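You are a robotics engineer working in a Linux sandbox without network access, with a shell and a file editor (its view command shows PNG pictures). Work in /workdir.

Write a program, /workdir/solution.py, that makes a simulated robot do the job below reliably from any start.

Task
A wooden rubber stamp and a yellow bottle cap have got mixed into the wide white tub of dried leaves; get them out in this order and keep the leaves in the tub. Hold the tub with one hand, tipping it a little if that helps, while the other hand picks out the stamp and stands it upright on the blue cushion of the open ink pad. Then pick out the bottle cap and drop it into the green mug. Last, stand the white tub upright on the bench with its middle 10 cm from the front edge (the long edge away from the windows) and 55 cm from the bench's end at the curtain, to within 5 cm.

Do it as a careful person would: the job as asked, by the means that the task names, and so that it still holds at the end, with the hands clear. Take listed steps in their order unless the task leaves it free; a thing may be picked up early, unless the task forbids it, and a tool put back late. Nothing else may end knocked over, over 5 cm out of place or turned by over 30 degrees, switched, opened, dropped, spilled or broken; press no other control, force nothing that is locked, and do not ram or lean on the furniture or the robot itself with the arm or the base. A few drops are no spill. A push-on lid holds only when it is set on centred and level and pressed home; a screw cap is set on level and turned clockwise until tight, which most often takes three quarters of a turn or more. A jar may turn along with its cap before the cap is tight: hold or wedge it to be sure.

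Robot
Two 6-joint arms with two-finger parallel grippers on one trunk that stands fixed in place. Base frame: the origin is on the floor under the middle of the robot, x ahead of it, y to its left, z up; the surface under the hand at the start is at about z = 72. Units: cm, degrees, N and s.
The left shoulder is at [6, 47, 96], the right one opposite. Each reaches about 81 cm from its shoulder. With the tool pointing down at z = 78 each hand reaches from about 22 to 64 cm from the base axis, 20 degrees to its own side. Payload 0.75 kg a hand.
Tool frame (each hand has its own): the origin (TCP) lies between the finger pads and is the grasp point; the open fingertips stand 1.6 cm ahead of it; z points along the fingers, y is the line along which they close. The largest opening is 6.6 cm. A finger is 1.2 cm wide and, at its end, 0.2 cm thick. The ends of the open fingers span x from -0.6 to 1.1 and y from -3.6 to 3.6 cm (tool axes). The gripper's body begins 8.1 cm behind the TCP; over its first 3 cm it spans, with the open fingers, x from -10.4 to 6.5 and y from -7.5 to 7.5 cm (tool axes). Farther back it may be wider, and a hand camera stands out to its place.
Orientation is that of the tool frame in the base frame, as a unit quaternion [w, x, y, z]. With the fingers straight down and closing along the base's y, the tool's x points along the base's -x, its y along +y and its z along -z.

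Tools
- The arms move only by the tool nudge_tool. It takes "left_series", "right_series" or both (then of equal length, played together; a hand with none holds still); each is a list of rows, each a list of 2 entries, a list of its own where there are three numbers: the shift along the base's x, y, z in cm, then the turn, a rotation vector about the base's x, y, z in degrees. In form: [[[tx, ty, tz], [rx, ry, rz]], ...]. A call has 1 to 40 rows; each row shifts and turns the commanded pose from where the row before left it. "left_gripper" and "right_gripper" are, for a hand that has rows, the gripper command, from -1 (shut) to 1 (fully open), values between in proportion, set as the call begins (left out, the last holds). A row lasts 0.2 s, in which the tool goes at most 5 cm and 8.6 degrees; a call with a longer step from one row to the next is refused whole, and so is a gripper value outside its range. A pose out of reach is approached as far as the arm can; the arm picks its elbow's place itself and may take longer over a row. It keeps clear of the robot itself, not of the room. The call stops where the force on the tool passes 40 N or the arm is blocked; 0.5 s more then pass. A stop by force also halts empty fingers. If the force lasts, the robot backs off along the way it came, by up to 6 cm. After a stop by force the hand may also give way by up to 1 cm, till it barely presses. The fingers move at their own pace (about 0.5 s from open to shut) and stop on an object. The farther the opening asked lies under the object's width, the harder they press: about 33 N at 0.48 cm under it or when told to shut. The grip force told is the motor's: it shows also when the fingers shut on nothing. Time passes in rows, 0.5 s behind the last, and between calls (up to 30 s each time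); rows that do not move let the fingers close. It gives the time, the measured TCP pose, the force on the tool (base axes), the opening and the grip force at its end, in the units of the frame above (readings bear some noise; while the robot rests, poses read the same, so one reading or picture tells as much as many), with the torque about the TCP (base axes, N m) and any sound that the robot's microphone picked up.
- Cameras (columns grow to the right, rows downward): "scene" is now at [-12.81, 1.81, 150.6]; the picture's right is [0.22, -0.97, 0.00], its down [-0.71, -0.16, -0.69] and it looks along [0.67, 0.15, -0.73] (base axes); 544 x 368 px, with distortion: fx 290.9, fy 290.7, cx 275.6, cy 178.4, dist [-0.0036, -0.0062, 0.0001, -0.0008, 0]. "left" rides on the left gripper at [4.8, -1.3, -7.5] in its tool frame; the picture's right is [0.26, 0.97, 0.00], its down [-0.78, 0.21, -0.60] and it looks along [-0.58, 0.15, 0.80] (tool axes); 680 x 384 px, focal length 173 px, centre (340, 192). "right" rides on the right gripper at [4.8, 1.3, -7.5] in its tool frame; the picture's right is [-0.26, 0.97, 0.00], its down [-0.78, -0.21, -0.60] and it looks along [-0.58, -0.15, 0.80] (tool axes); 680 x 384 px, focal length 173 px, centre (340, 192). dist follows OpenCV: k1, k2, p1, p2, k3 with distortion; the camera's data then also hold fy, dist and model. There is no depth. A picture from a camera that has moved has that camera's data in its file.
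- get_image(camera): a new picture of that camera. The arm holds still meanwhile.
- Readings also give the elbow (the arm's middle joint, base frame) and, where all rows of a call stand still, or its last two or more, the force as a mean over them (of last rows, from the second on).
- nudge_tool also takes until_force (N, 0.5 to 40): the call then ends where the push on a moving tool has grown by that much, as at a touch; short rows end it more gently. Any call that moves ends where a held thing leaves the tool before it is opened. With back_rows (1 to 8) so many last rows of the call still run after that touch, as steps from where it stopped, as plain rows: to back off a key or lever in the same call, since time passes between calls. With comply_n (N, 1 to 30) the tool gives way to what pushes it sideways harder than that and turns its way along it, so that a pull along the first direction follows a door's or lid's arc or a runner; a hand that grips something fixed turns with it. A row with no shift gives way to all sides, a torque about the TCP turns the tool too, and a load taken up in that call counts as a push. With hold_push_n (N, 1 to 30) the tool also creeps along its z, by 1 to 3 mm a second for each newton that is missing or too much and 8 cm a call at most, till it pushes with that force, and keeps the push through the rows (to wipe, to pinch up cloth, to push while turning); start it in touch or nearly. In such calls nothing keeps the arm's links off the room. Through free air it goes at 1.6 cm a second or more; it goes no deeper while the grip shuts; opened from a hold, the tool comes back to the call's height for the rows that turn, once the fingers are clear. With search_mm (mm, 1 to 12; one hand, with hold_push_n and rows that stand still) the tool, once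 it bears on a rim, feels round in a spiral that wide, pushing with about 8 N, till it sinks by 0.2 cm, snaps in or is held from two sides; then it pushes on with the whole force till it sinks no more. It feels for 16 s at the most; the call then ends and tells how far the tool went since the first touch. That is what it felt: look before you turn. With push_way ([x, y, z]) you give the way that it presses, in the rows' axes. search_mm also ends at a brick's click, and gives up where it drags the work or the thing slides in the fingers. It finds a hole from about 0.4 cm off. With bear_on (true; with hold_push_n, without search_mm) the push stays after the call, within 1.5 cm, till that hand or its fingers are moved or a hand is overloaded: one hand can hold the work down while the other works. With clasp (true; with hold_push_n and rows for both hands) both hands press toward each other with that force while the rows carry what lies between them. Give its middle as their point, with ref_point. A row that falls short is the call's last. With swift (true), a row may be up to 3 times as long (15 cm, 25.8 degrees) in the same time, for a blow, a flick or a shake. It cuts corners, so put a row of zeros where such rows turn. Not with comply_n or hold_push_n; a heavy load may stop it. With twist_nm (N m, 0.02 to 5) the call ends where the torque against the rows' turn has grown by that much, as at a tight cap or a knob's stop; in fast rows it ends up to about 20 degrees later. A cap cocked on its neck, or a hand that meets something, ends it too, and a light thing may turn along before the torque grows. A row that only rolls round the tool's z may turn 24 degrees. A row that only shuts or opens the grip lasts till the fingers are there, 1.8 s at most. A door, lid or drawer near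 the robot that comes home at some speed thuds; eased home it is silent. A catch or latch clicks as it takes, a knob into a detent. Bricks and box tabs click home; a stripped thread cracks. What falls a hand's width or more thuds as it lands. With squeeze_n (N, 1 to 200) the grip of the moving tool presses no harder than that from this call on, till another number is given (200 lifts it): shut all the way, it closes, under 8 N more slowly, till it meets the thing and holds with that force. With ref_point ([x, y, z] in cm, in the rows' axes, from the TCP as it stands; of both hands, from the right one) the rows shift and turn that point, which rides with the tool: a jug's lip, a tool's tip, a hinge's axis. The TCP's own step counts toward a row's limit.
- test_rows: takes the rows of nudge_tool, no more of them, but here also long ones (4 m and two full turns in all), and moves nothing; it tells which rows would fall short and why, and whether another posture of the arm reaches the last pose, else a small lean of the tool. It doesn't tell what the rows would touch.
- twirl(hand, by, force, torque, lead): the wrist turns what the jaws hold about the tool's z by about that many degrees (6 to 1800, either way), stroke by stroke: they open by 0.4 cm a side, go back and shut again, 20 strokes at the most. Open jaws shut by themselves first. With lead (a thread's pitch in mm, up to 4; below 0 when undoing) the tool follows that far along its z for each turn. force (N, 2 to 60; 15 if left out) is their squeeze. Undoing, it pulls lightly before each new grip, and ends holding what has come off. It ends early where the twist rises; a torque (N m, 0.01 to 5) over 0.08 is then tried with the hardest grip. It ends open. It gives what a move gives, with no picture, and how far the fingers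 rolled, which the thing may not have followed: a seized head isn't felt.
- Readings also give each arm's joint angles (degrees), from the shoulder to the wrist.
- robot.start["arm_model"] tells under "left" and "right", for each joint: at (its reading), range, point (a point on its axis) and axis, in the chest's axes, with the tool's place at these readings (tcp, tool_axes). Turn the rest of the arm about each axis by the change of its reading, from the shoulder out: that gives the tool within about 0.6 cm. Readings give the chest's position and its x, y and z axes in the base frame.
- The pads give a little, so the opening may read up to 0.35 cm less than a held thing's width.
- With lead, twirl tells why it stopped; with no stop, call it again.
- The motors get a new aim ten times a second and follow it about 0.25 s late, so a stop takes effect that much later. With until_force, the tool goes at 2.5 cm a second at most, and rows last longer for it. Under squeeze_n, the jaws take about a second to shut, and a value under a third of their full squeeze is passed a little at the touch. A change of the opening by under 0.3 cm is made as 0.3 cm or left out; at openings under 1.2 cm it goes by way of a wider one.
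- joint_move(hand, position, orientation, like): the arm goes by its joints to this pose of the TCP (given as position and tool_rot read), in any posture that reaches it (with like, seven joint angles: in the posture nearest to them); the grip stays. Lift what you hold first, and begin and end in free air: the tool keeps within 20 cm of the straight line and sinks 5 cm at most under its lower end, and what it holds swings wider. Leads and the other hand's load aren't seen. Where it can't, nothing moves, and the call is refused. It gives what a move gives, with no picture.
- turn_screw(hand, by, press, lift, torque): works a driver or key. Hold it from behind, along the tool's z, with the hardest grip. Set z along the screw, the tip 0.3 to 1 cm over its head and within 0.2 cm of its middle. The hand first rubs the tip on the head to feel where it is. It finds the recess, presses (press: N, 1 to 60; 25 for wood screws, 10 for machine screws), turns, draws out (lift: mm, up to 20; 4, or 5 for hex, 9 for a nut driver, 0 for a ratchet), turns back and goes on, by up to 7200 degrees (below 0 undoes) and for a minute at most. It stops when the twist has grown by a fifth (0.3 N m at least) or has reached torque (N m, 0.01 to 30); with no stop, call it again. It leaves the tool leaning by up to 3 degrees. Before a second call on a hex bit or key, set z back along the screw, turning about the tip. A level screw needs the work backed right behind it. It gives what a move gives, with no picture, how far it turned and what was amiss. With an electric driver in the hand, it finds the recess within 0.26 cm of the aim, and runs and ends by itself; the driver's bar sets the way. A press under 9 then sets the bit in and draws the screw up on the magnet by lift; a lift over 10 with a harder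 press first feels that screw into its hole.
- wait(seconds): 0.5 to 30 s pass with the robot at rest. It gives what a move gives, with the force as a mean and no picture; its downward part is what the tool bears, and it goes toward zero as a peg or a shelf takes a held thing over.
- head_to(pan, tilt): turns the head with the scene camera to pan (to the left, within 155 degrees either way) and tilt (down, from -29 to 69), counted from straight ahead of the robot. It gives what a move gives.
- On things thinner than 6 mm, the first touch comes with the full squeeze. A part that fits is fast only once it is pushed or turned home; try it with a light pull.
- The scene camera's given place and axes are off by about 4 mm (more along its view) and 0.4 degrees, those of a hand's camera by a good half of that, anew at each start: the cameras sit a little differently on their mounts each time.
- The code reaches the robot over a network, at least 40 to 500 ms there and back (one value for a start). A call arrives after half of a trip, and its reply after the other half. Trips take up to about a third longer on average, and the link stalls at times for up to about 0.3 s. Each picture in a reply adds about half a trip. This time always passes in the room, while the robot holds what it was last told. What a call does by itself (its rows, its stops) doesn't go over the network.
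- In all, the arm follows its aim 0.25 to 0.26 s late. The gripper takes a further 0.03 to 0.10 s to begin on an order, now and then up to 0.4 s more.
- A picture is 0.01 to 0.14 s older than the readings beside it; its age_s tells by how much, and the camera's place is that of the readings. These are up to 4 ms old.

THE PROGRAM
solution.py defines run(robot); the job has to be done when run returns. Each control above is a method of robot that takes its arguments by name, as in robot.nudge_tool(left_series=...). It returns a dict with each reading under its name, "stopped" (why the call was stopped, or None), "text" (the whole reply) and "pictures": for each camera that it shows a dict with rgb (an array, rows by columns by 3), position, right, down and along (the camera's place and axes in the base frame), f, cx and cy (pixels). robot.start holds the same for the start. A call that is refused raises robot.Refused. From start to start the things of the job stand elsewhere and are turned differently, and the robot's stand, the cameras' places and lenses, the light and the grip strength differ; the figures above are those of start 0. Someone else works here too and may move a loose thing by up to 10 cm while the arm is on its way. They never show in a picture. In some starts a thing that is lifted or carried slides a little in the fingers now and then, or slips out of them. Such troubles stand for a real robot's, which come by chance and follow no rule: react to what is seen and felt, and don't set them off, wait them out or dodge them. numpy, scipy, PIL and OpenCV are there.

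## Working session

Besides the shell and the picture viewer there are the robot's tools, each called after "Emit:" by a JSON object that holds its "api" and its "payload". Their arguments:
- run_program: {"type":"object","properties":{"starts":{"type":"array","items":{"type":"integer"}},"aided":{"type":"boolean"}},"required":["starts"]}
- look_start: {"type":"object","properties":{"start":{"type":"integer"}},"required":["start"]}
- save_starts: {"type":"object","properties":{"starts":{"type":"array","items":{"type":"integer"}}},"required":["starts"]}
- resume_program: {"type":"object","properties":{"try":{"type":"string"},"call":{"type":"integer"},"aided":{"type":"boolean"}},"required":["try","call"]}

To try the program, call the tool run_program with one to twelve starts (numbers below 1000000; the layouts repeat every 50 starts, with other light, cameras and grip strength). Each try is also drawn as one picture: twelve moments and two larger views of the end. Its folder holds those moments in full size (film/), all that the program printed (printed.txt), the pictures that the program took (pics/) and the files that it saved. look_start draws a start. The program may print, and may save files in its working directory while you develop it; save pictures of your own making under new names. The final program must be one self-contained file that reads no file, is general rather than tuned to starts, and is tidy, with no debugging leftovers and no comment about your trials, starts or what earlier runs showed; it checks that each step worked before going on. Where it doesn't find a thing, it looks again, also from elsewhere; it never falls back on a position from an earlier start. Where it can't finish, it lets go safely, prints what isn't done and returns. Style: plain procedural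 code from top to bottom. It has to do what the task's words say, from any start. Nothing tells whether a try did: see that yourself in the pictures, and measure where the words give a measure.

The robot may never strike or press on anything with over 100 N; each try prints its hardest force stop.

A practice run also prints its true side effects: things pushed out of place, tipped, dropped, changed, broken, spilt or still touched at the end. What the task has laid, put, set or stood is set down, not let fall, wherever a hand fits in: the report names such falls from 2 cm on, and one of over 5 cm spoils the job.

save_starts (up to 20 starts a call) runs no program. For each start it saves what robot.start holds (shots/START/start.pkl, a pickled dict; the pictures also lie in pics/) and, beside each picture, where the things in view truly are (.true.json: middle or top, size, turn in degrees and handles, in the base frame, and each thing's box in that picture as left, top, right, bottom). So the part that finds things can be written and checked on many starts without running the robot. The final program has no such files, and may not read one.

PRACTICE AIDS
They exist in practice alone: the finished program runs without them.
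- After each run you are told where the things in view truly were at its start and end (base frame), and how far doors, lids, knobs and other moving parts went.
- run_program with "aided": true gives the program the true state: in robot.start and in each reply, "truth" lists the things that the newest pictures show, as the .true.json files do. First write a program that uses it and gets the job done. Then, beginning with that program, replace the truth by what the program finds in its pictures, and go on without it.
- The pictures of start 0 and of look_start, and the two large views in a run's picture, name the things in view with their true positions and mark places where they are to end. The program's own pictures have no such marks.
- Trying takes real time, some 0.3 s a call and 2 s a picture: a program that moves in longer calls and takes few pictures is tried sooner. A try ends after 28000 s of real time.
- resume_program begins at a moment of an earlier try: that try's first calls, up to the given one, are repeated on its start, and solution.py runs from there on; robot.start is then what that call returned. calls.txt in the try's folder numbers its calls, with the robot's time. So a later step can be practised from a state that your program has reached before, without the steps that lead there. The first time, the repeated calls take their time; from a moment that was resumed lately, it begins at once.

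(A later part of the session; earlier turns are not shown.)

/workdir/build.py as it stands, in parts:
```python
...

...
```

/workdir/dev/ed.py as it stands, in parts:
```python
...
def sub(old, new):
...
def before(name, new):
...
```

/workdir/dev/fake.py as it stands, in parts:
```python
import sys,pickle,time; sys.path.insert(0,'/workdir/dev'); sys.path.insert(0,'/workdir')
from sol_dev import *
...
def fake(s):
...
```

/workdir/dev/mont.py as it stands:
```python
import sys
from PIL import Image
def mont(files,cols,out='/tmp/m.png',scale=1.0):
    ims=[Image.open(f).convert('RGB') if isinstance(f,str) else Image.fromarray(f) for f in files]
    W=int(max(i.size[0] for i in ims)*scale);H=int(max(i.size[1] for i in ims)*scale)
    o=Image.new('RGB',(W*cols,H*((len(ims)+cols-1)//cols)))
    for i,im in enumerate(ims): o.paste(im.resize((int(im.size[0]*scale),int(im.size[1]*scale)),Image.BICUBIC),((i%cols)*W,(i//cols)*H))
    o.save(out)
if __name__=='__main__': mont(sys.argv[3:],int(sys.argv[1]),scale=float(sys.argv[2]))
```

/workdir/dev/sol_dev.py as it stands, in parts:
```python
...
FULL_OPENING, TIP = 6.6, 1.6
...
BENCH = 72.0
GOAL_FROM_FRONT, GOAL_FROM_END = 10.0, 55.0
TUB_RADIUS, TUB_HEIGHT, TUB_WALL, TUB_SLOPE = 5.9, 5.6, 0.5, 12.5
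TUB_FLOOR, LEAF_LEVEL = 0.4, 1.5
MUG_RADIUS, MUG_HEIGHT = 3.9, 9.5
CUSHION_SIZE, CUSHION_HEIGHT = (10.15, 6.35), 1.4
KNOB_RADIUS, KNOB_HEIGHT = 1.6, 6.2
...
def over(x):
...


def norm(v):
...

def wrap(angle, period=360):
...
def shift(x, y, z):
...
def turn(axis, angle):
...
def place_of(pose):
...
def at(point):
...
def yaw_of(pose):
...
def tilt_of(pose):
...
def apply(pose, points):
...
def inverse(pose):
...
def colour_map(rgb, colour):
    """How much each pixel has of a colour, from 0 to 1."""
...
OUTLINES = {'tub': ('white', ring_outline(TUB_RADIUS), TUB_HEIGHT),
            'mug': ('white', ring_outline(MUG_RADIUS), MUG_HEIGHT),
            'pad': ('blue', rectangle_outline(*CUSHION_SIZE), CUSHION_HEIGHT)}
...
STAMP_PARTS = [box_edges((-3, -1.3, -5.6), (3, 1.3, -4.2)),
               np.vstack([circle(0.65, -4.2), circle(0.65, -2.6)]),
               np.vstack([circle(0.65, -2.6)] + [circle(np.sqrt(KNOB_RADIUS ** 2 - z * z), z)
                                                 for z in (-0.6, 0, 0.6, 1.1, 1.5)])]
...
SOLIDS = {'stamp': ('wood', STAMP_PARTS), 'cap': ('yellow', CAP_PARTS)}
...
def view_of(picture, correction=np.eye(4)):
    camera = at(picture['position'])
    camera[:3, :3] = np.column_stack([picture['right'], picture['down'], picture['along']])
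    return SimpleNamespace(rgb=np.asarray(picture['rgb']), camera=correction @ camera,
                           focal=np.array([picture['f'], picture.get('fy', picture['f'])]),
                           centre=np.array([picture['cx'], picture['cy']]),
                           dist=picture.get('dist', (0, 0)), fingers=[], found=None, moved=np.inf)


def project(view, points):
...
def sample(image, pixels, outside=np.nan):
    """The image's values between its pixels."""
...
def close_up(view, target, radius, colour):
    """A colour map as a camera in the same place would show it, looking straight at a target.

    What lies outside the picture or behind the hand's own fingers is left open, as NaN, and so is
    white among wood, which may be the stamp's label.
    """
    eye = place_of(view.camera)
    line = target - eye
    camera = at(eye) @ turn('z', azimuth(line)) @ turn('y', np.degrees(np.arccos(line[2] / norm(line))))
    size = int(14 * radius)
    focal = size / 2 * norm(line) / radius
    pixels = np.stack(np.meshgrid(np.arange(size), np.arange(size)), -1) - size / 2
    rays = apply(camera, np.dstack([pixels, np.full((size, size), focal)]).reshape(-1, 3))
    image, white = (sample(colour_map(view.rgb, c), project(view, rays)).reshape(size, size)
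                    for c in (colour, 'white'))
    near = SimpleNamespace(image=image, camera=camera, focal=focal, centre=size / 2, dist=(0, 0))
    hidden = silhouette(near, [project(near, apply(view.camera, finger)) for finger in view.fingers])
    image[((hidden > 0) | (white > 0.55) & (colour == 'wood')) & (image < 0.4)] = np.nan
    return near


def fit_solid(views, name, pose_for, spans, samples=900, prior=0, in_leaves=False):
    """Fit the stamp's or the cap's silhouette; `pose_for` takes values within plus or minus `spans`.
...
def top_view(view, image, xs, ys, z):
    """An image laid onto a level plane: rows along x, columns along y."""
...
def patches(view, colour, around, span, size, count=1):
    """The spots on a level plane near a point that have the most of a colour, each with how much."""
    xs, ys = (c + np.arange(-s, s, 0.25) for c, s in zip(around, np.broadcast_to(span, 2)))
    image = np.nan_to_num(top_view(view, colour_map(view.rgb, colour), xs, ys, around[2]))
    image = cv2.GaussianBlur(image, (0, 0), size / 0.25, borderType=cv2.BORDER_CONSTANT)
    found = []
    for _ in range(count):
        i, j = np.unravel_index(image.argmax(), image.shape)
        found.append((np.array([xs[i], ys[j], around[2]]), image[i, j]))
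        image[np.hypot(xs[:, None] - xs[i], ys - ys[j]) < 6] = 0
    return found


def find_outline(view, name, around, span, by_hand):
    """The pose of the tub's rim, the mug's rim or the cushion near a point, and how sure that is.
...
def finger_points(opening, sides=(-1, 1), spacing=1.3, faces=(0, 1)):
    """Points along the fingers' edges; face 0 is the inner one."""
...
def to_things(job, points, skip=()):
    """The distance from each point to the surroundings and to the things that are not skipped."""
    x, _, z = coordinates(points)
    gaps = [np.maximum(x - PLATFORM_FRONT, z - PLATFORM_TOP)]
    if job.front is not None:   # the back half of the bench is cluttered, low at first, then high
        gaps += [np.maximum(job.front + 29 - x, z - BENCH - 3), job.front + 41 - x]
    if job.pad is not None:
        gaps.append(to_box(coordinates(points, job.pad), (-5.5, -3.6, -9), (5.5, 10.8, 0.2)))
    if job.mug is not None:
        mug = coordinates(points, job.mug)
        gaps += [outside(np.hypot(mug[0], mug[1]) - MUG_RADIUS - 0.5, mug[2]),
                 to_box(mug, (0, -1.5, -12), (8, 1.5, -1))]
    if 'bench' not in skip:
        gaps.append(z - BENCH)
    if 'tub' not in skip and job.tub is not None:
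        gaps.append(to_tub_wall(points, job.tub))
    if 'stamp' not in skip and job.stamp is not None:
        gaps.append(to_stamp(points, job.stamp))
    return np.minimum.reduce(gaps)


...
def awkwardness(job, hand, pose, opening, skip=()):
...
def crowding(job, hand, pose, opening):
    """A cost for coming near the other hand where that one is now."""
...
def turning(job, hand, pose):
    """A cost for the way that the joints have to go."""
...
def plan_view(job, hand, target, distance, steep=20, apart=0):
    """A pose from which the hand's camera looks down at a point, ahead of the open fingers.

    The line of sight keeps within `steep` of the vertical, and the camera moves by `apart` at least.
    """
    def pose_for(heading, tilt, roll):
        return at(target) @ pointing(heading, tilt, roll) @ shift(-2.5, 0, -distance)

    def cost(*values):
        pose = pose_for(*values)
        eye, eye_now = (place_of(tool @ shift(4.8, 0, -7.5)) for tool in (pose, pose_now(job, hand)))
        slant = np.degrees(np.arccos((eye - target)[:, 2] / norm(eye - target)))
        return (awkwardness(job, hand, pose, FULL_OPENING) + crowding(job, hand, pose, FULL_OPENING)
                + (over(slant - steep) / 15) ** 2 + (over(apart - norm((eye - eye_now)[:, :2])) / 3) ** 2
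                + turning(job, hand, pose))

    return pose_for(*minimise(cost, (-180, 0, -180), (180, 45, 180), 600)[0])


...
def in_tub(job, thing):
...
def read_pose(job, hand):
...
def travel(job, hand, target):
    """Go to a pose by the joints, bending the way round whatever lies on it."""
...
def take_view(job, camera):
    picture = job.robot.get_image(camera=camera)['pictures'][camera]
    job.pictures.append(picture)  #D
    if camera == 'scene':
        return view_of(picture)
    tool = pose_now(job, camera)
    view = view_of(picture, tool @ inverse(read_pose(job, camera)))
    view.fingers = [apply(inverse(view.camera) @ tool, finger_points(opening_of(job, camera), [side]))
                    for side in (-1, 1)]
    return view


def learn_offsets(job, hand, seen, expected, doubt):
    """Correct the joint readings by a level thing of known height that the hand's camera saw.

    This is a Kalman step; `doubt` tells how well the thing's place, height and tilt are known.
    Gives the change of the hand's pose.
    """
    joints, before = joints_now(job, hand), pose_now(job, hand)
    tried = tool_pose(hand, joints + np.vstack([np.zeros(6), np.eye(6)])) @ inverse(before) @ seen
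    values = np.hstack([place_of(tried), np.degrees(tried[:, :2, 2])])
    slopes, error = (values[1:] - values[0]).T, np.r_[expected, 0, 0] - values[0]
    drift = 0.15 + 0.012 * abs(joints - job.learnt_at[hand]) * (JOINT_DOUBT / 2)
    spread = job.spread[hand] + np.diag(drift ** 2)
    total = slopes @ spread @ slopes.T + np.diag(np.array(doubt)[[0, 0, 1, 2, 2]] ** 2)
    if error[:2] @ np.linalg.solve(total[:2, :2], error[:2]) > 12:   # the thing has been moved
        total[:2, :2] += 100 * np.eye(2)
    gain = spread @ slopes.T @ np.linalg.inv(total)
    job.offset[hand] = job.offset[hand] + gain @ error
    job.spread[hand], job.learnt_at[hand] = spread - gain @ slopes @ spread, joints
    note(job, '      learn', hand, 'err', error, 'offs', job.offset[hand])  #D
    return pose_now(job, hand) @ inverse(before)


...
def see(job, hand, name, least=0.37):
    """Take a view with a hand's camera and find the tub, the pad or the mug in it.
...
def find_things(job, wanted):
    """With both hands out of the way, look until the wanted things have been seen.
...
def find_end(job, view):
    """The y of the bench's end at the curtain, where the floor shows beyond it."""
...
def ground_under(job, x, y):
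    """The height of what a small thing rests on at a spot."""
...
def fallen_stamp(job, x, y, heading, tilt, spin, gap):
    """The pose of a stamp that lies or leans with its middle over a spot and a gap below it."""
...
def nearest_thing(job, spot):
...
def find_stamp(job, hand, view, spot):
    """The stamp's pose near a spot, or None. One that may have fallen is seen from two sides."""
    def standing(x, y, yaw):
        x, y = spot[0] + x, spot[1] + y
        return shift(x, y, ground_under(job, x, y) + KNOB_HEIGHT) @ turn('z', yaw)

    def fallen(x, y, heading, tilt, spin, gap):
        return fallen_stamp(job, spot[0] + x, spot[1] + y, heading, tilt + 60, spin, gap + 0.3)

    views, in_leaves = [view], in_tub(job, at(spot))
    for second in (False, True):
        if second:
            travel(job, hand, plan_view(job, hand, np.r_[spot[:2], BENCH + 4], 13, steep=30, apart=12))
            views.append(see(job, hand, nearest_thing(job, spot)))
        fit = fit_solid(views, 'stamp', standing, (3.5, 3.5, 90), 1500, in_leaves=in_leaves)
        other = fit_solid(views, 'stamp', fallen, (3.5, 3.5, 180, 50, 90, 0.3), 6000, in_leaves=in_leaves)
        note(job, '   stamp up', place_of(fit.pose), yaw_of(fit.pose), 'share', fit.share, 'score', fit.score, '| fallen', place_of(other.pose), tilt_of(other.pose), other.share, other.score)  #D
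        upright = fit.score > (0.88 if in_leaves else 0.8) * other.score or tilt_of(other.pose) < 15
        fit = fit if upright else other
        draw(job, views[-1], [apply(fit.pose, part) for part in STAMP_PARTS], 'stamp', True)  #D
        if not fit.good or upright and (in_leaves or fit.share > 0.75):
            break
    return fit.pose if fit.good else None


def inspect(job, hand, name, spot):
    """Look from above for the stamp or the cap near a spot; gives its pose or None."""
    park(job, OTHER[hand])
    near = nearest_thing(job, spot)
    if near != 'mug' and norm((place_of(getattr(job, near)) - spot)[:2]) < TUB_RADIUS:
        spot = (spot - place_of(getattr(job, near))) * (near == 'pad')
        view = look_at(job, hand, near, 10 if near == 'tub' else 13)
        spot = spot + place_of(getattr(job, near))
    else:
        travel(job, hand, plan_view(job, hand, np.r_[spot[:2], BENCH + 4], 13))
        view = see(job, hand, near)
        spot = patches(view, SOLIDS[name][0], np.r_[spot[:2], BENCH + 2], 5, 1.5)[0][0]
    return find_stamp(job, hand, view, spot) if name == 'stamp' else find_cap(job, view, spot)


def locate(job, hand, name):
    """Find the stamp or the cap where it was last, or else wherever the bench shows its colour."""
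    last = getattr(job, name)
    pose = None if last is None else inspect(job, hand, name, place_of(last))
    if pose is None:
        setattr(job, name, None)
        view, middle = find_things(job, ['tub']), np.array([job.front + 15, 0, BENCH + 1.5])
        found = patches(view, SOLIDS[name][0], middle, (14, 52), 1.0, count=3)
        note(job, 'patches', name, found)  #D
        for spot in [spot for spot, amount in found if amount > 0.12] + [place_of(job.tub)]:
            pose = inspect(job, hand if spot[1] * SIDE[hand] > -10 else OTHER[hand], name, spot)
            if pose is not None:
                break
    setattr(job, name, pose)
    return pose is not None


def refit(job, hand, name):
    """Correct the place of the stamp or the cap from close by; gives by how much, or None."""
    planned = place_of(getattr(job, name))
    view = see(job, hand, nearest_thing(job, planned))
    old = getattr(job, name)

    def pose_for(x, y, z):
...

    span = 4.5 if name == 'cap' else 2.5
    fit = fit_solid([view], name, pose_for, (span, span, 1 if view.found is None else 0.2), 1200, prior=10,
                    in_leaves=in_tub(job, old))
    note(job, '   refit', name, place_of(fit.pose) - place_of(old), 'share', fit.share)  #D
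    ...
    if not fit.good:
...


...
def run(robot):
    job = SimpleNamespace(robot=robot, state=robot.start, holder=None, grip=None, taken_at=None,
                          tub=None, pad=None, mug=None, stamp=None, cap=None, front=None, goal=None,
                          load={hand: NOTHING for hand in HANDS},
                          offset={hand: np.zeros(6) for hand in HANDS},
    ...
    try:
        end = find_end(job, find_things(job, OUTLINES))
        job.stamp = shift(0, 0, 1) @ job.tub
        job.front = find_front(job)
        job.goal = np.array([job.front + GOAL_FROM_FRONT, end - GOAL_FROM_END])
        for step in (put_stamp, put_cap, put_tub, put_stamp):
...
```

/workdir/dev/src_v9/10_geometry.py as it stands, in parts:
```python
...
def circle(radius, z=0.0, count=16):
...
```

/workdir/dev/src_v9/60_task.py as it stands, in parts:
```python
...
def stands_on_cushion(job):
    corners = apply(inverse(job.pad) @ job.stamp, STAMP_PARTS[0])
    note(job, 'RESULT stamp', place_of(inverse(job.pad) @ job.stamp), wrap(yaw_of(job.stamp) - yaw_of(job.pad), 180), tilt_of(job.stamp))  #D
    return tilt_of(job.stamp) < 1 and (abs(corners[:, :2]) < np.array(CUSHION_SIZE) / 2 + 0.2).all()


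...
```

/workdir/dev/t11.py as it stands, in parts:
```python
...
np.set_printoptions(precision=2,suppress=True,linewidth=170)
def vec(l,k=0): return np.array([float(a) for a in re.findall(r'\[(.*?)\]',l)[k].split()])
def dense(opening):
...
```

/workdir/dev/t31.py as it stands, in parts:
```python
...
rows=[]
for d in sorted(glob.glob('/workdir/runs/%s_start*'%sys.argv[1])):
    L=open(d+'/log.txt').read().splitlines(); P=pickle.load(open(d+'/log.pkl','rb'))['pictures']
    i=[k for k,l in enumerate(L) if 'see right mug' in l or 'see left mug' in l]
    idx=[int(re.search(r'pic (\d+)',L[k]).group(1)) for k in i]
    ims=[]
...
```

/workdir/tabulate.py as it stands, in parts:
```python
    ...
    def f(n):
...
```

View /tmp/m2.png

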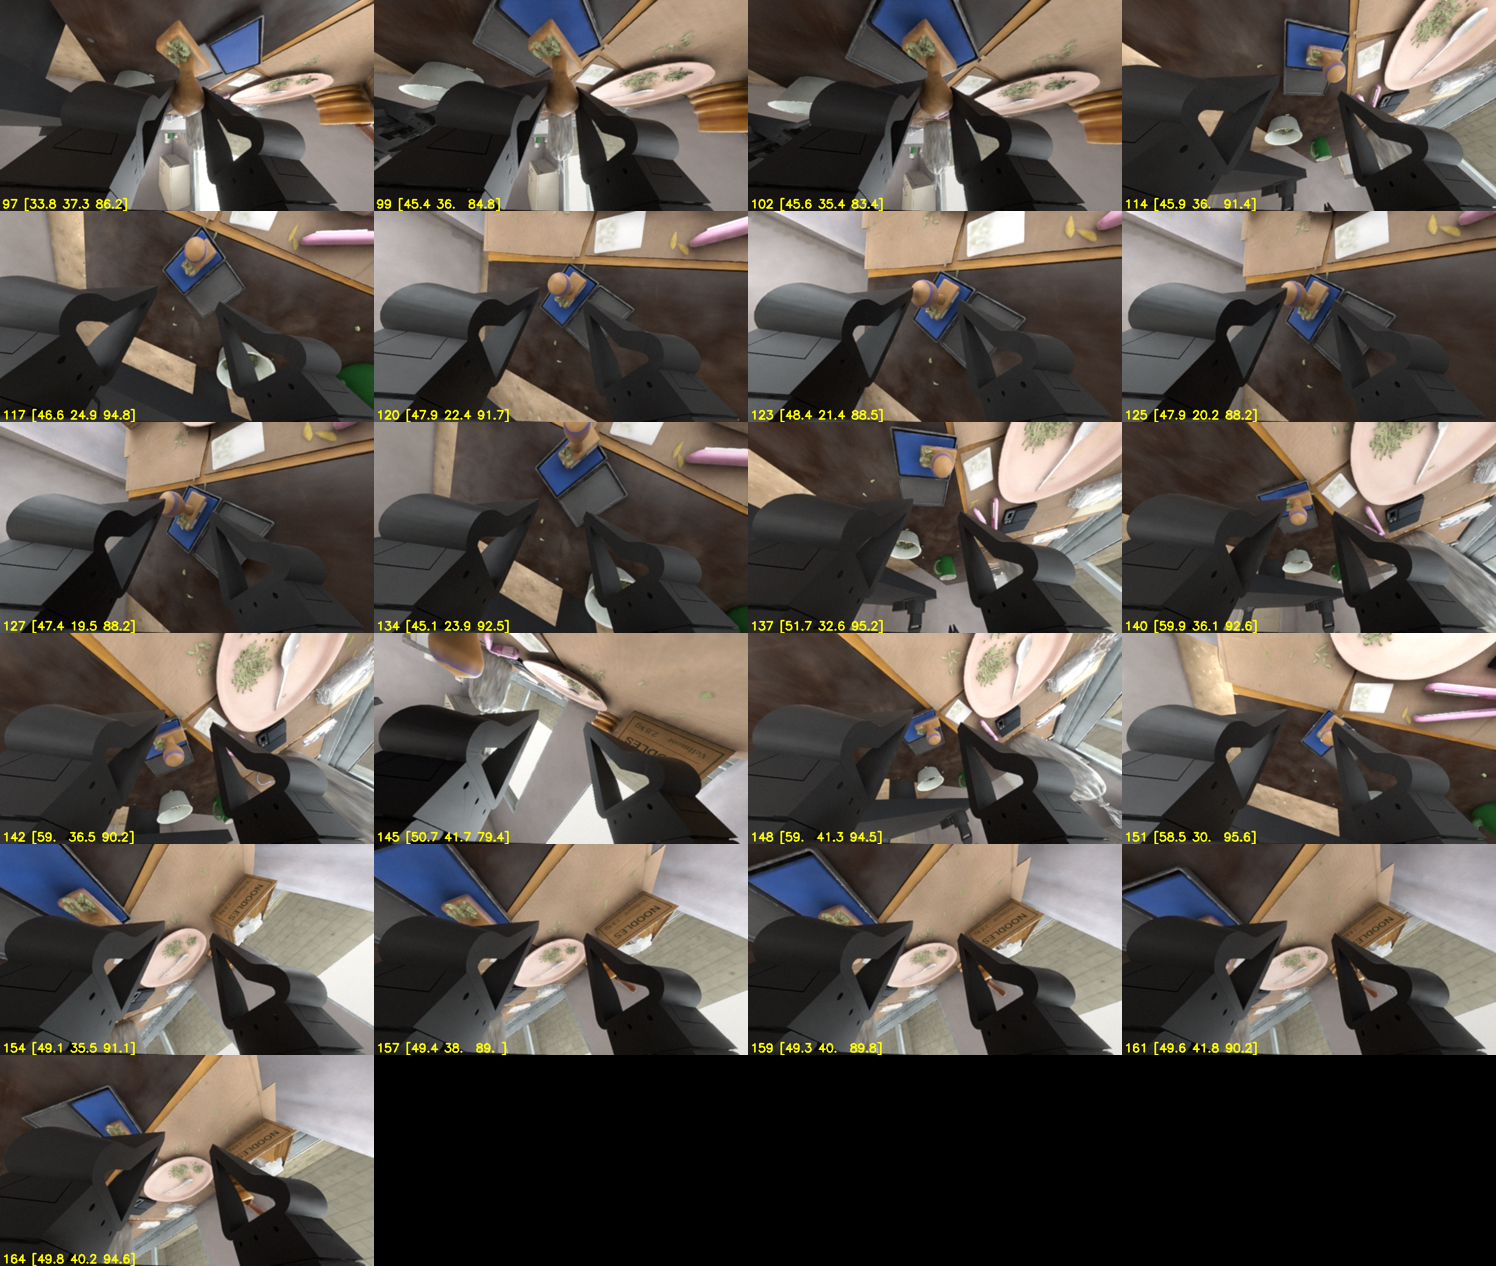

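View /tmp/m.png

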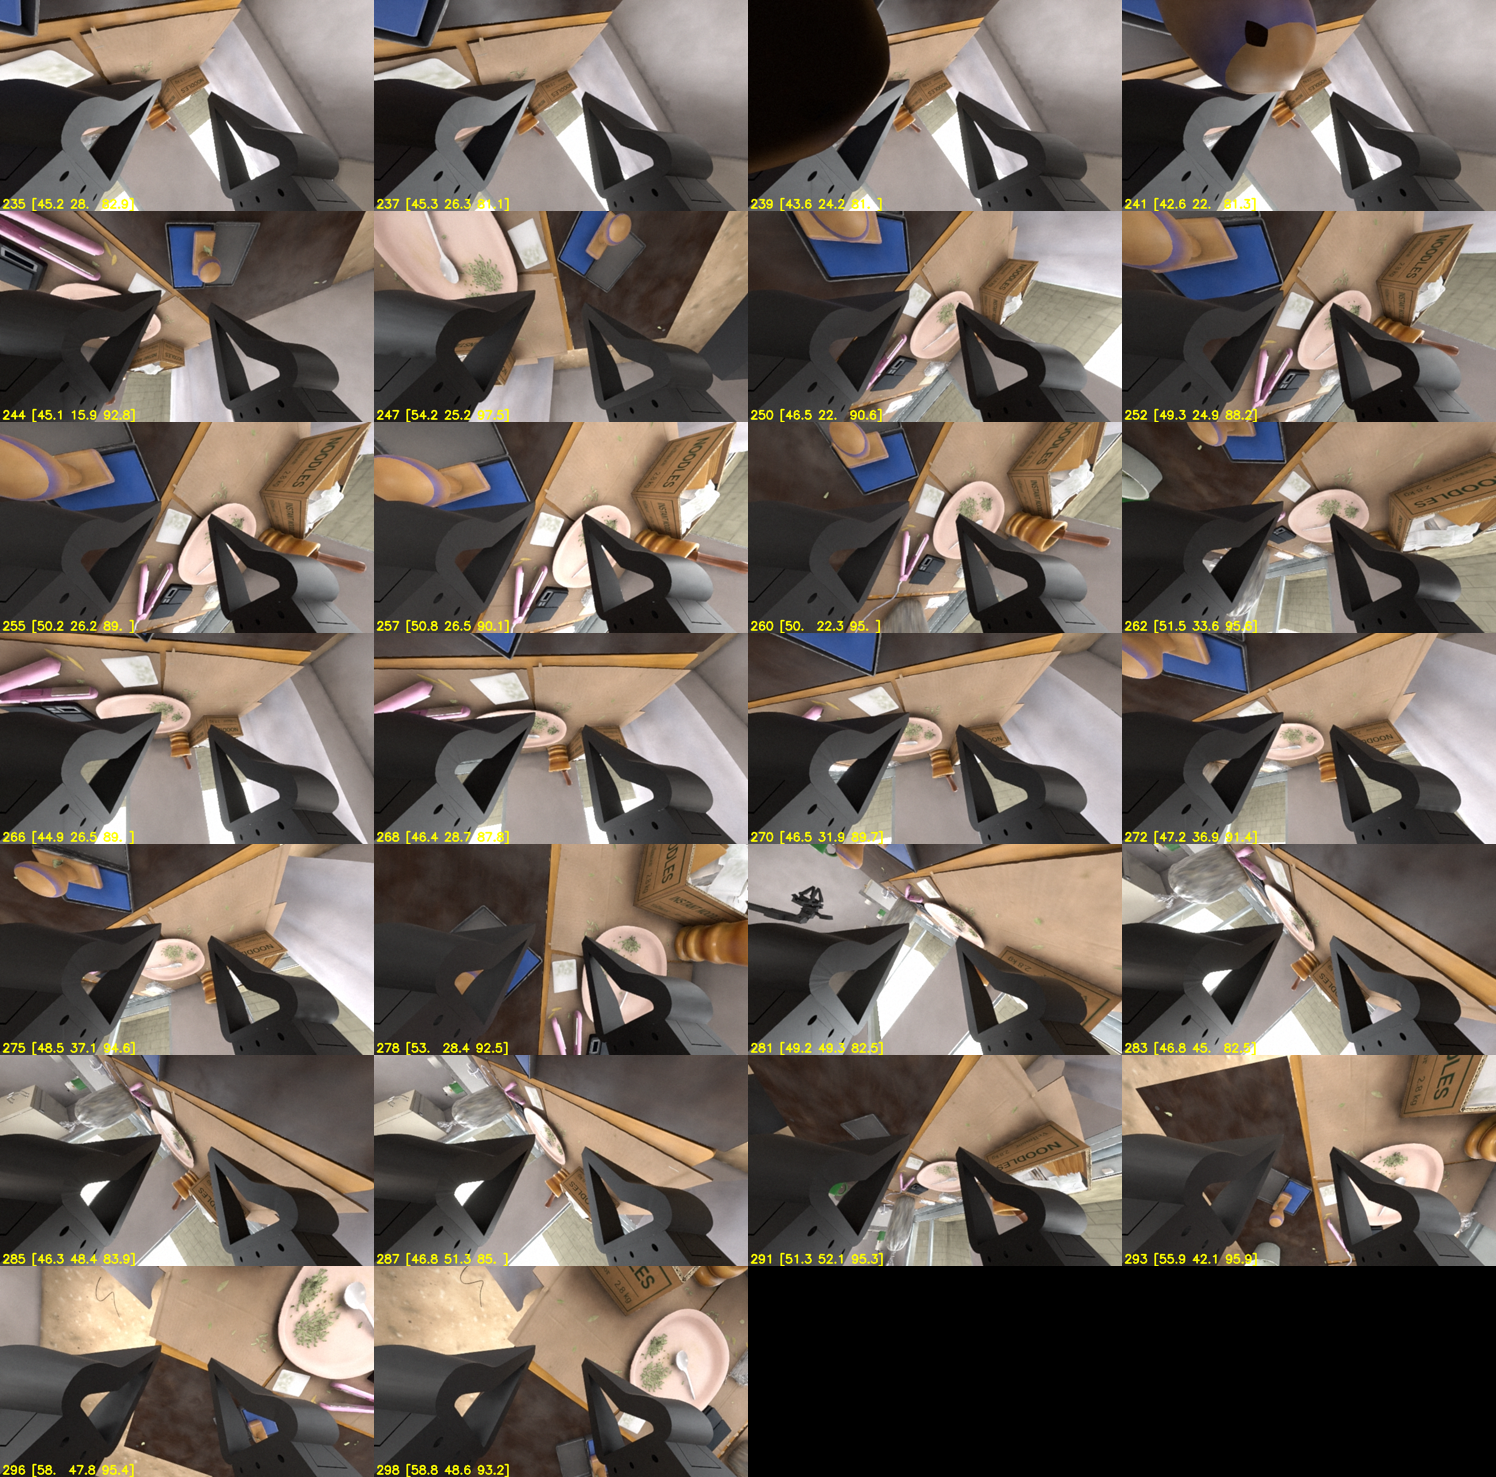

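```bash
cd /workdir; python - <<'E'
import sys; sys.path.insert(0,'/workdir/dev')
from ed import *
sub('''GOAL_FROM_FRONT, GOAL_FROM_END = 10.0, 55.0
''','''GOAL_FROM_FRONT, GOAL_FROM_END = 10.0, 55.0
STRIP_DEPTH = 29.0   # of the bench's dark front strip; behind it lie cardboard and clutter
''')
sub('''    if job.front is not None:   # the back half of the bench is cluttered, low at first, then high
        gaps += [np.maximum(job.front + 29 - x, z - BENCH - 3), job.front + 41 - x]''','''    if job.front is not None:   # the clutter is low at first, then high
        back = job.front + STRIP_DEPTH
        gaps += [np.maximum(back - x, z - BENCH - 3), back + 12 - x]''')
sub('''dist=picture.get('dist', (0, 0)), fingers=[], found=None, moved=np.inf)''','''dist=picture.get('dist', (0, 0)), fingers=[], off_strip=False, found=None,
                           moved=np.inf)''')
before('project','''def colours_in(view, colour):
    """A view's colour map. Off the bench's dark strip, wood colour tells nothing and is left open."""
    image = colour_map(view.rgb, colour)
    if colour == 'wood':
        image[view.off_strip & (image > 0.1)] = np.nan
    return image
''')
sub('''(sample(colour_map(view.rgb, c), project(view, rays))''','''(sample(colours_in(view, c), project(view, rays))''')
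sub('''top_view(view, colour_map(view.rgb, colour), xs, ys, around[2])''','''top_view(view, colours_in(view, colour), xs, ys, around[2])''')
before('learn_offsets','''def against_strip(job, view):
    """Mark the pixels of a view that look past the bench's dark strip, at the floor or the cardboard."""
    pixels = np.dstack(np.indices(view.rgb.shape[:2])[::-1])
    lines = np.dstack([(pixels - view.centre) / view.focal, np.ones(pixels.shape[:2])]) @ view.camera[:3, :3].T
    ground = place_of(view.camera) + lines * (view.camera[2, 3] - BENCH) / np.maximum(-lines[..., 2:], 0.01)
    depth = ground[..., 0] - job.front
    view.off_strip = (depth < 1) | (depth > STRIP_DEPTH) | (ground[..., 1] > job.end - 1)
    return view
''')
sub('''    views, in_leaves = [view], in_tub(job, at(spot))
    for second in (False, True):
        if second:
            travel(job, hand, plan_view(job, hand, np.r_[spot[:2], BENCH + 4], 13, steep=30, apart=12))
            views.append(see(job, hand, nearest_thing(job, spot)))
''','''    views, in_leaves = [], in_tub(job, at(spot))
    for second in (False, True):
        if second:
            travel(job, hand, plan_view(job, hand, np.r_[spot[:2], BENCH + 4], 13, steep=30, apart=12))
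            view = see(job, hand, nearest_thing(job, spot))
        views.append(view if in_leaves else against_strip(job, view))
''')
sub('''        view = see(job, hand, near)
        spot = patches''','''        view = against_strip(job, see(job, hand, near))
        spot = patches''')
sub('''        view, middle = find_things(job, ['tub']), np.array([job.front + 15, 0, BENCH + 1.5])
        found = patches(view, SOLIDS[name][0], middle, (14, 52), 1.0, count=3)''','''        view = against_strip(job, find_things(job, ['tub']))
        middle = np.array([job.front + STRIP_DEPTH / 2, 0, BENCH + 1.5])
        found = patches(view, SOLIDS[name][0], middle, (STRIP_DEPTH / 2, 52), 1.0, count=3)''')
sub('''    span = 4.5 if name == 'cap' else 2.5
    fit = fit_solid([view], name, pose_for, (span, span, 1 if view.found is None else 0.2), 1200, prior=10,
                    in_leaves=in_tub(job, old))''','''    span, in_leaves = 4.5 if name == 'cap' else 2.5, in_tub(job, old)
    fit = fit_solid([view if in_leaves else against_strip(job, view)], name, pose_for,
                    (span, span, 1 if view.found is None else 0.2), 1200, prior=10, in_leaves=in_leaves)''')
sub('''        end = find_end(job, find_things(job, OUTLINES))''','''        job.end = find_end(job, find_things(job, OUTLINES))''')
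sub('''GOAL_FROM_FRONT, end - GOAL_FROM_END])''','''GOAL_FROM_FRONT, job.end - GOAL_FROM_END])''')
sub('''stamp=None, cap=None, front=None, goal=None,
                          load=''','''stamp=None, cap=None, front=None, end=None, goal=None,
                          load=''')
sub('''    The line of sight keeps within `steep` of the vertical, and the camera moves by `apart` at least.
    """
''','''    The line of sight keeps within `steep` of the vertical, and the camera moves by `apart` at least.
    A stamp that stands at a low point is seen against the bench's dark strip.
    """
    knob, low = np.r_[target[:2], BENCH + CUSHION_HEIGHT + KNOB_HEIGHT], target[2] < BENCH + 5

''')
sub('''        return (awkwardness(job, hand, pose, FULL_OPENING) + crowding(job, hand, pose, FULL_OPENING)
                + (over(slant - steep) / 15) ** 2 + (over(apart - norm((eye - eye_now)[:, :2])) / 3) ** 2
                + turning(job, hand, pose))
''','''        total = (awkwardness(job, hand, pose, FULL_OPENING) + crowding(job, hand, pose, FULL_OPENING)
                 + (over(slant - steep) / 15) ** 2 + (over(apart - norm((eye - eye_now)[:, :2])) / 3) ** 2
                 + turning(job, hand, pose))
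        if low and job.front is not None:
            behind = knob[0] + (knob - eye)[:, 0] * (knob[2] - BENCH) / np.maximum((eye - knob)[:, 2], 1)
            total += (over(abs(behind - job.front - STRIP_DEPTH / 2) + 4 - STRIP_DEPTH / 2) / 3) ** 2
        return total
''')
E
python build.py --lib
cat > dev/t32.py <<'E'
import sys,json,glob,os; sys.path.insert(0,'/workdir/dev')
from fake import *
from mont import mont
import sol_dev as S
def load(f):
    j=json.load(open(f+'.json')); j['rgb']=cv2.imread(f+'.png')[...,::-1].copy(); return j
def fits(job,views,spot):
    def standing(x, y, yaw):
        x, y = spot[0] + x, spot[1] + y
        return shift(x, y, ground_under(job, x, y) + KNOB_HEIGHT) @ turn('z', yaw)
    def fallen(x, y, heading, tilt, spin, gap):
        return fallen_stamp(job, spot[0] + x, spot[1] + y, heading, tilt + 60, spin, gap + 0.3)
    return fit_solid(views,'stamp',standing,(3.5,3.5,90),1500),fit_solid(views,'stamp',fallen,(3.5,3.5,180,50,90,.3),6000)
CASES={43:((54.3,24.1),-10,28,50,[117,119,135,137,148]),46:((48.2,28.1),152,23,55,[114,117,134]),45:((48.4,23.1),49,23,55,[71,198,200,244,247])}
if __name__=='__main__':
  ims=[]
  for s,(xy,yaw,front,end,pics) in CASES.items():
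    job=SimpleNamespace(tub=shift(38,-5,77.6),pad=shift(*xy,73.4)@turn('z',yaw),front=front,end=end)
    for n in pics:
        pic=load('/workdir/runs/047_start%d/pics/%03d_left'%(s,n)); im=pic['rgb'].copy(); out=[]
        for masked in (0,1):
            v=view_of(pic); v.fingers=[apply(inverse(fake.eye) if 0 else inverse(view_of(pickle.load(open('/workdir/shots/0/start.pkl','rb'))['pictures']['left'],inverse(read_pose(SimpleNamespace(state=pickle.load(open('/workdir/shots/0/start.pkl','rb'))),'left'))).camera),finger_points(6.6,[k])) for k in (-1,1)]
            pose,share=find_outline(v,'pad',place_of(job.pad),3,True)
            pose=pose@turn('z',180*round(wrap(yaw-yaw_of(pose))/180)); 
            v.camera=at(place_of(job.pad)-place_of(pose))@v.camera
            if masked: against_strip(job,v)
            a,b=fits(job,[v],place_of(job.pad))
            up=a.score>.8*b.score or tilt_of(b.pose)<15; f=a if up else b
            out.append('up %s %.0f sh %.2f sc %4.0f | fallen sh %.2f sc %4.0f => %s'%(place_of(inverse(job.pad)@a.pose)[:2],wrap(yaw_of(a.pose)-yaw,180),a.share,a.score,b.share,b.score,'UP' if up else 'FALLEN'))
            for part in STAMP_PARTS: cv2.polylines(im,[cv2.convexHull(np.int32(project(v,apply(f.pose,part))*16))],True,(0,255,0) if masked else (255,0,0),1,cv2.LINE_AA,4)
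        im[v.off_strip]//=2
        print(s,n,'pad %.2f'%share,'\n   ',out[0],'\n   ',out[1],flush=True); cv2.putText(im,'%d %d'%(s,n),(144,230),0,.7,(255,255,0),2); ims.append(im[:240,140:540])
  mont(ims,4,scale=1)
E
timeout 560 python dev/t32.py
```

```text
lines 1667
unused: []
43 117 pad 0.73 
    up [ 1.  -0.3] 5 sh 0.86 sc  711 | fallen sh 0.91 sc 1037 => FALLEN 
    up [ 0.8 -0.2] 3 sh 0.79 sc  328 | fallen sh 0.75 sc  344 => UP
43 119 pad 0.70 
    up [ 0.9 -0.2] 7 sh 0.86 sc  724 | fallen sh 0.91 sc 1094 => FALLEN 
    up [ 0.8 -0.3] 5 sh 0.81 sc  350 | fallen sh 0.82 sc  361 => UP
43 135 pad 0.71 
    up [ 1.3 -0.2] 4 sh 0.87 sc  670 | fallen sh 0.85 sc  924 => FALLEN 
    up [ 0.8 -0.2] 7 sh 0.81 sc  340 | fallen sh 0.81 sc  341 => UP
43 137 pad 0.82 
    up [ 0.7 -0.4] 11 sh 0.82 sc  830 | fallen sh 0.74 sc  835 => UP 
    up [ 0.7 -0.4] 11 sh 0.82 sc  771 | fallen sh 0.80 sc  703 => UP
43 148 pad 0.67 
    up [-2.2 -0.6] -3 sh 0.88 sc  730 | fallen sh 0.82 sc  779 => UP 
    up [-2.4 -0.6] -3 sh 0.87 sc  727 | fallen sh 0.83 sc  766 => UP
46 114 pad 0.72 
    up [-3.6  0.4] 1 sh 0.77 sc  549 | fallen sh 0.76 sc  808 => FALLEN 
    up [-1.5  0.3] -4 sh 0.62 sc  266 | fallen sh 0.70 sc  284 => UP
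46 117 pad 0.72 
    up [-1.6  0.4] 1 sh 0.70 sc  426 | fallen sh 0.77 sc  693 => FALLEN 
    up [-1.6  0.4] 0 sh 0.65 sc  300 | fallen sh 0.64 sc  256 => UP
46 134 pad 0.57 
    up [-4.   0.2] -17 sh 0.79 sc  483 | fallen sh 0.86 sc  717 => FALLEN 
    up [-2.8 -2.2] 78 sh 0.37 sc  108 | fallen sh 0.39 sc  120 => UP
45 71 pad 0.69 
    up [-0.3 -0.2] 6 sh 0.85 sc  670 | fallen sh 0.86 sc  594 => UP 
    up [-0.3 -0.2] 6 sh 0.85 sc  670 | fallen sh 0.86 sc  594 => UP
45 198 pad 0.77 
    up [-0.3 -0.2] 7 sh 0.81 sc  660 | fallen sh 0.81 sc  868 => FALLEN 
    up [-0.3 -0.2] 7 sh 0.76 sc  467 | fallen sh 0.78 sc  491 => UP
45 200 pad 0.59 
    up [ 3.5 -1.4] -36 sh 0.86 sc  675 | fallen sh 0.99 sc 1115 => FALLEN 
    up [ 0.1 -0.1] 7 sh 0.72 sc  360 | fallen sh 0.73 sc  387 => UP
45 244 pad 0.60 
    up [-1.4  2.4] 1 sh 0.83 sc  663 | fallen sh 0.81 sc  762 => UP 
    up [-1.4  2.4] 1 sh 0.83 sc  663 | fallen sh 0.80 sc  759 => UP
45 247 pad 0.45 
    up [-1.8  2.3] 2 sh 0.88 sc  664 | fallen sh 0.81 sc  626 => UP 
    up [-1.8  2.3] 2 sh 0.88 sc  664 | fallen sh 0.81 sc  626 => UP
```

View /tmp/m.png

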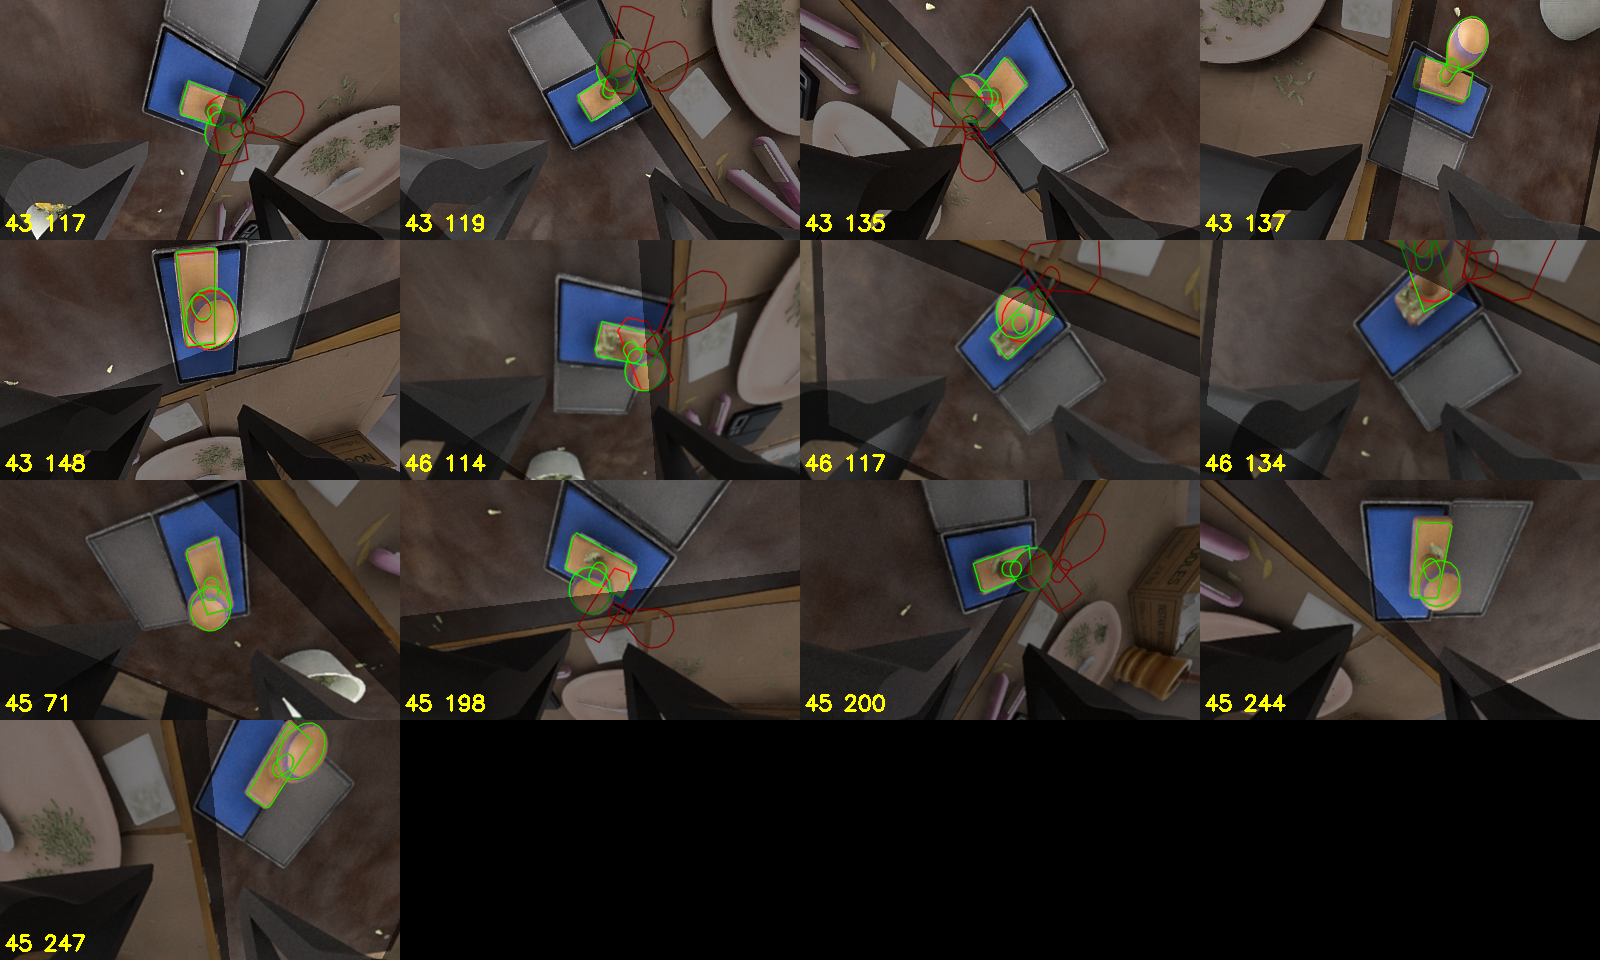

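```bash
cd /workdir; cat > dev/t33.py <<'E'
import sys,json,glob,os,re; sys.path.insert(0,'/workdir/dev')
from fake import *
from mont import mont
np.set_printoptions(precision=2)
ims=[]
for r in sys.argv[1:]:
  for d in sorted(glob.glob('/workdir/runs/%s_start*'%r)):
    L=open(d+'/log.txt').read().splitlines(); P=pickle.load(open(d+'/log.pkl','rb'))['pictures']
    k=[i for i,l in enumerate(L) if 'see left pad' in l and float(l.split()[-1])>=.5][0]
    n=int(re.search(r'pic (\d+)',L[k]).group(1))
    res=[l for l in L[k:] if 'RESULT stamp' in l][0]
    sv=[l for l in L[:k] if 'survey pad' in l][-1]; pad=np.array([float(x) for x in re.search(r'\[(.*?)\]',sv).group(1).split()])
    out=[]
    for m in (n,n+1,n+2):
        v=view_of(P[m]); pose,share=find_outline(v,'pad',pad,3,True)
        if m==n: pad=place_of(pose); first=pose
        out.append('%s yaw %.0f sh %.2f'%(place_of(pose)-place_of(first),wrap(yaw_of(pose)-yaw_of(first),180),share))
        im=v.rgb.copy()
        for p in np.int32(project(v,apply(pose,OUTLINES['pad'][1][0]))): cv2.circle(im,(int(p[0]),int(p[1])),1,(255,0,0),-1)
        cv2.putText(im,d[-2:]+' %.2f'%share,(144,170),0,.7,(255,255,0),2)
        if m>n: ims.append(im[:180,140:540])
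    e=np.array([float(x) for x in re.search(r'\[(.*?)\]',res).group(1).split()])
    print(d[-11:],'|'.join(out[1:]),'  result in pad frame',e[:2],'pad yaw %.0f'%yaw_of(first),flush=True)
mont(ims,6,scale=.66)
E
timeout 560 python dev/t33.py 046 045 037
```

```text
046_start12 [-0.35 -0.96  0.15] yaw -2 sh 0.28|[-0.14 -1.03  0.23] yaw -2 sh 0.36   result in pad frame [-0.48  0.78] pad yaw 31
046_start28 [-0.19  0.33  0.26] yaw 0 sh 0.22|[-0.26  0.44  0.34] yaw -0 sh 0.41   result in pad frame [-0.55 -0.38] pad yaw 89
046_start31 [-0.39 -0.3   0.09] yaw 0 sh 0.36|[-0.41 -0.4   0.09] yaw 0 sh 0.38   result in pad frame [-0.68 -0.01] pad yaw 167
046_start33 [ 0.61 -0.13  0.37] yaw -1 sh 0.27|[ 0.91 -0.29  0.63] yaw -0 sh 0.44   result in pad frame [-0.56 -0.09] pad yaw 3
046_start39 [ 0.5  -0.81  0.27] yaw -0 sh 0.51|[ 0.46 -0.88  0.31] yaw -1 sh 0.51   result in pad frame [ 0.01 -0.51] pad yaw 143
046_start83 [ 0.6  -0.29  0.27] yaw -0 sh 0.38|[ 0.51 -0.33  0.31] yaw -0 sh 0.45   result in pad frame [-0.5  -0.31] pad yaw 3
045_start21 [ 0.84 -0.73  0.35] yaw 0 sh 0.30|[ 0.69 -0.5   0.49] yaw 1 sh 0.30   result in pad frame [ 0.57 -0.34] pad yaw 127
045_start23 [ 0.24 -0.6   0.38] yaw 0 sh 0.18|[ 0.14 -0.51  0.43] yaw 0 sh 0.36   result in pad frame [0.86 0.07] pad yaw 70
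045_start33 [ 0.49 -0.08  0.42] yaw -0 sh 0.44|[ 0.31 -0.17  0.43] yaw -0 sh 0.51   result in pad frame [-0.29 -0.12] pad yaw 3
045_start34 [-0.54 -0.35  0.04] yaw 0 sh 0.33|[-0.48 -0.21  0.08] yaw 0 sh 0.38   result in pad frame [ 0.03 -0.05] pad yaw 130
045_start36 [-0.31 -0.29 -1.29] yaw -2 sh 0.29|[-0.13 -0.53 -1.19] yaw -1 sh 0.47   result in pad frame [-0.27 -0.41] pad yaw 31
045_start83 [ 0.37 -0.16  0.22] yaw 1 sh 0.25|[ 0.37 -0.26  0.29] yaw 1 sh 0.44   result in pad frame [-0.17 -0.01] pad yaw 1
037_start32 [ 0.16 -0.42  0.63] yaw -1 sh 0.18|[-0.08 -0.66  0.75] yaw -1 sh 0.24   result in pad frame [0.79 0.18] pad yaw 55
037_start33 [ 0.57 -0.11  0.35] yaw -0 sh 0.38|[ 0.47 -0.27  0.36] yaw -0 sh 0.49   result in pad frame [-0.14 -0.02] pad yaw 3
037_start34 [ 0.29 -0.53  0.38] yaw -0 sh 0.31|[ 0.35 -0.48  0.49] yaw -0 sh 0.46   result in pad frame [ 0.56 -0.34] pad yaw 129
037_start35 [-0.41  0.9  -0.25] yaw -0 sh 0.21|[-0.14  0.01 -0.19] yaw -0 sh 0.48   result in pad frame [0.33 0.06] pad yaw 114
037_start36 [ 0.66  1.17 -0.18] yaw 0 sh 0.33|[ 1.26  1.65 -0.15] yaw 0 sh 0.28   result in pad frame [-0.    0.22] pad yaw 32
037_start37 [-0.05 -0.07 -0.24] yaw 0 sh 0.31|[-0.16  0.15 -0.12] yaw 0 sh 0.33   result in pad frame [-0.33 -0.3 ] pad yaw 101
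037_start38 [-0.07  0.1  -0.63] yaw -0 sh 0.22|[-0.23  0.15 -0.29] yaw -1 sh 0.31   result in pad frame [-0.42  0.08] pad yaw 169
037_start39 [ 0.49 -0.76  0.27] yaw -0 sh 0.48|[ 0.41 -0.88  0.35] yaw -0 sh 0.54   result in pad frame [ 0.05 -0.45] pad yaw 143
```

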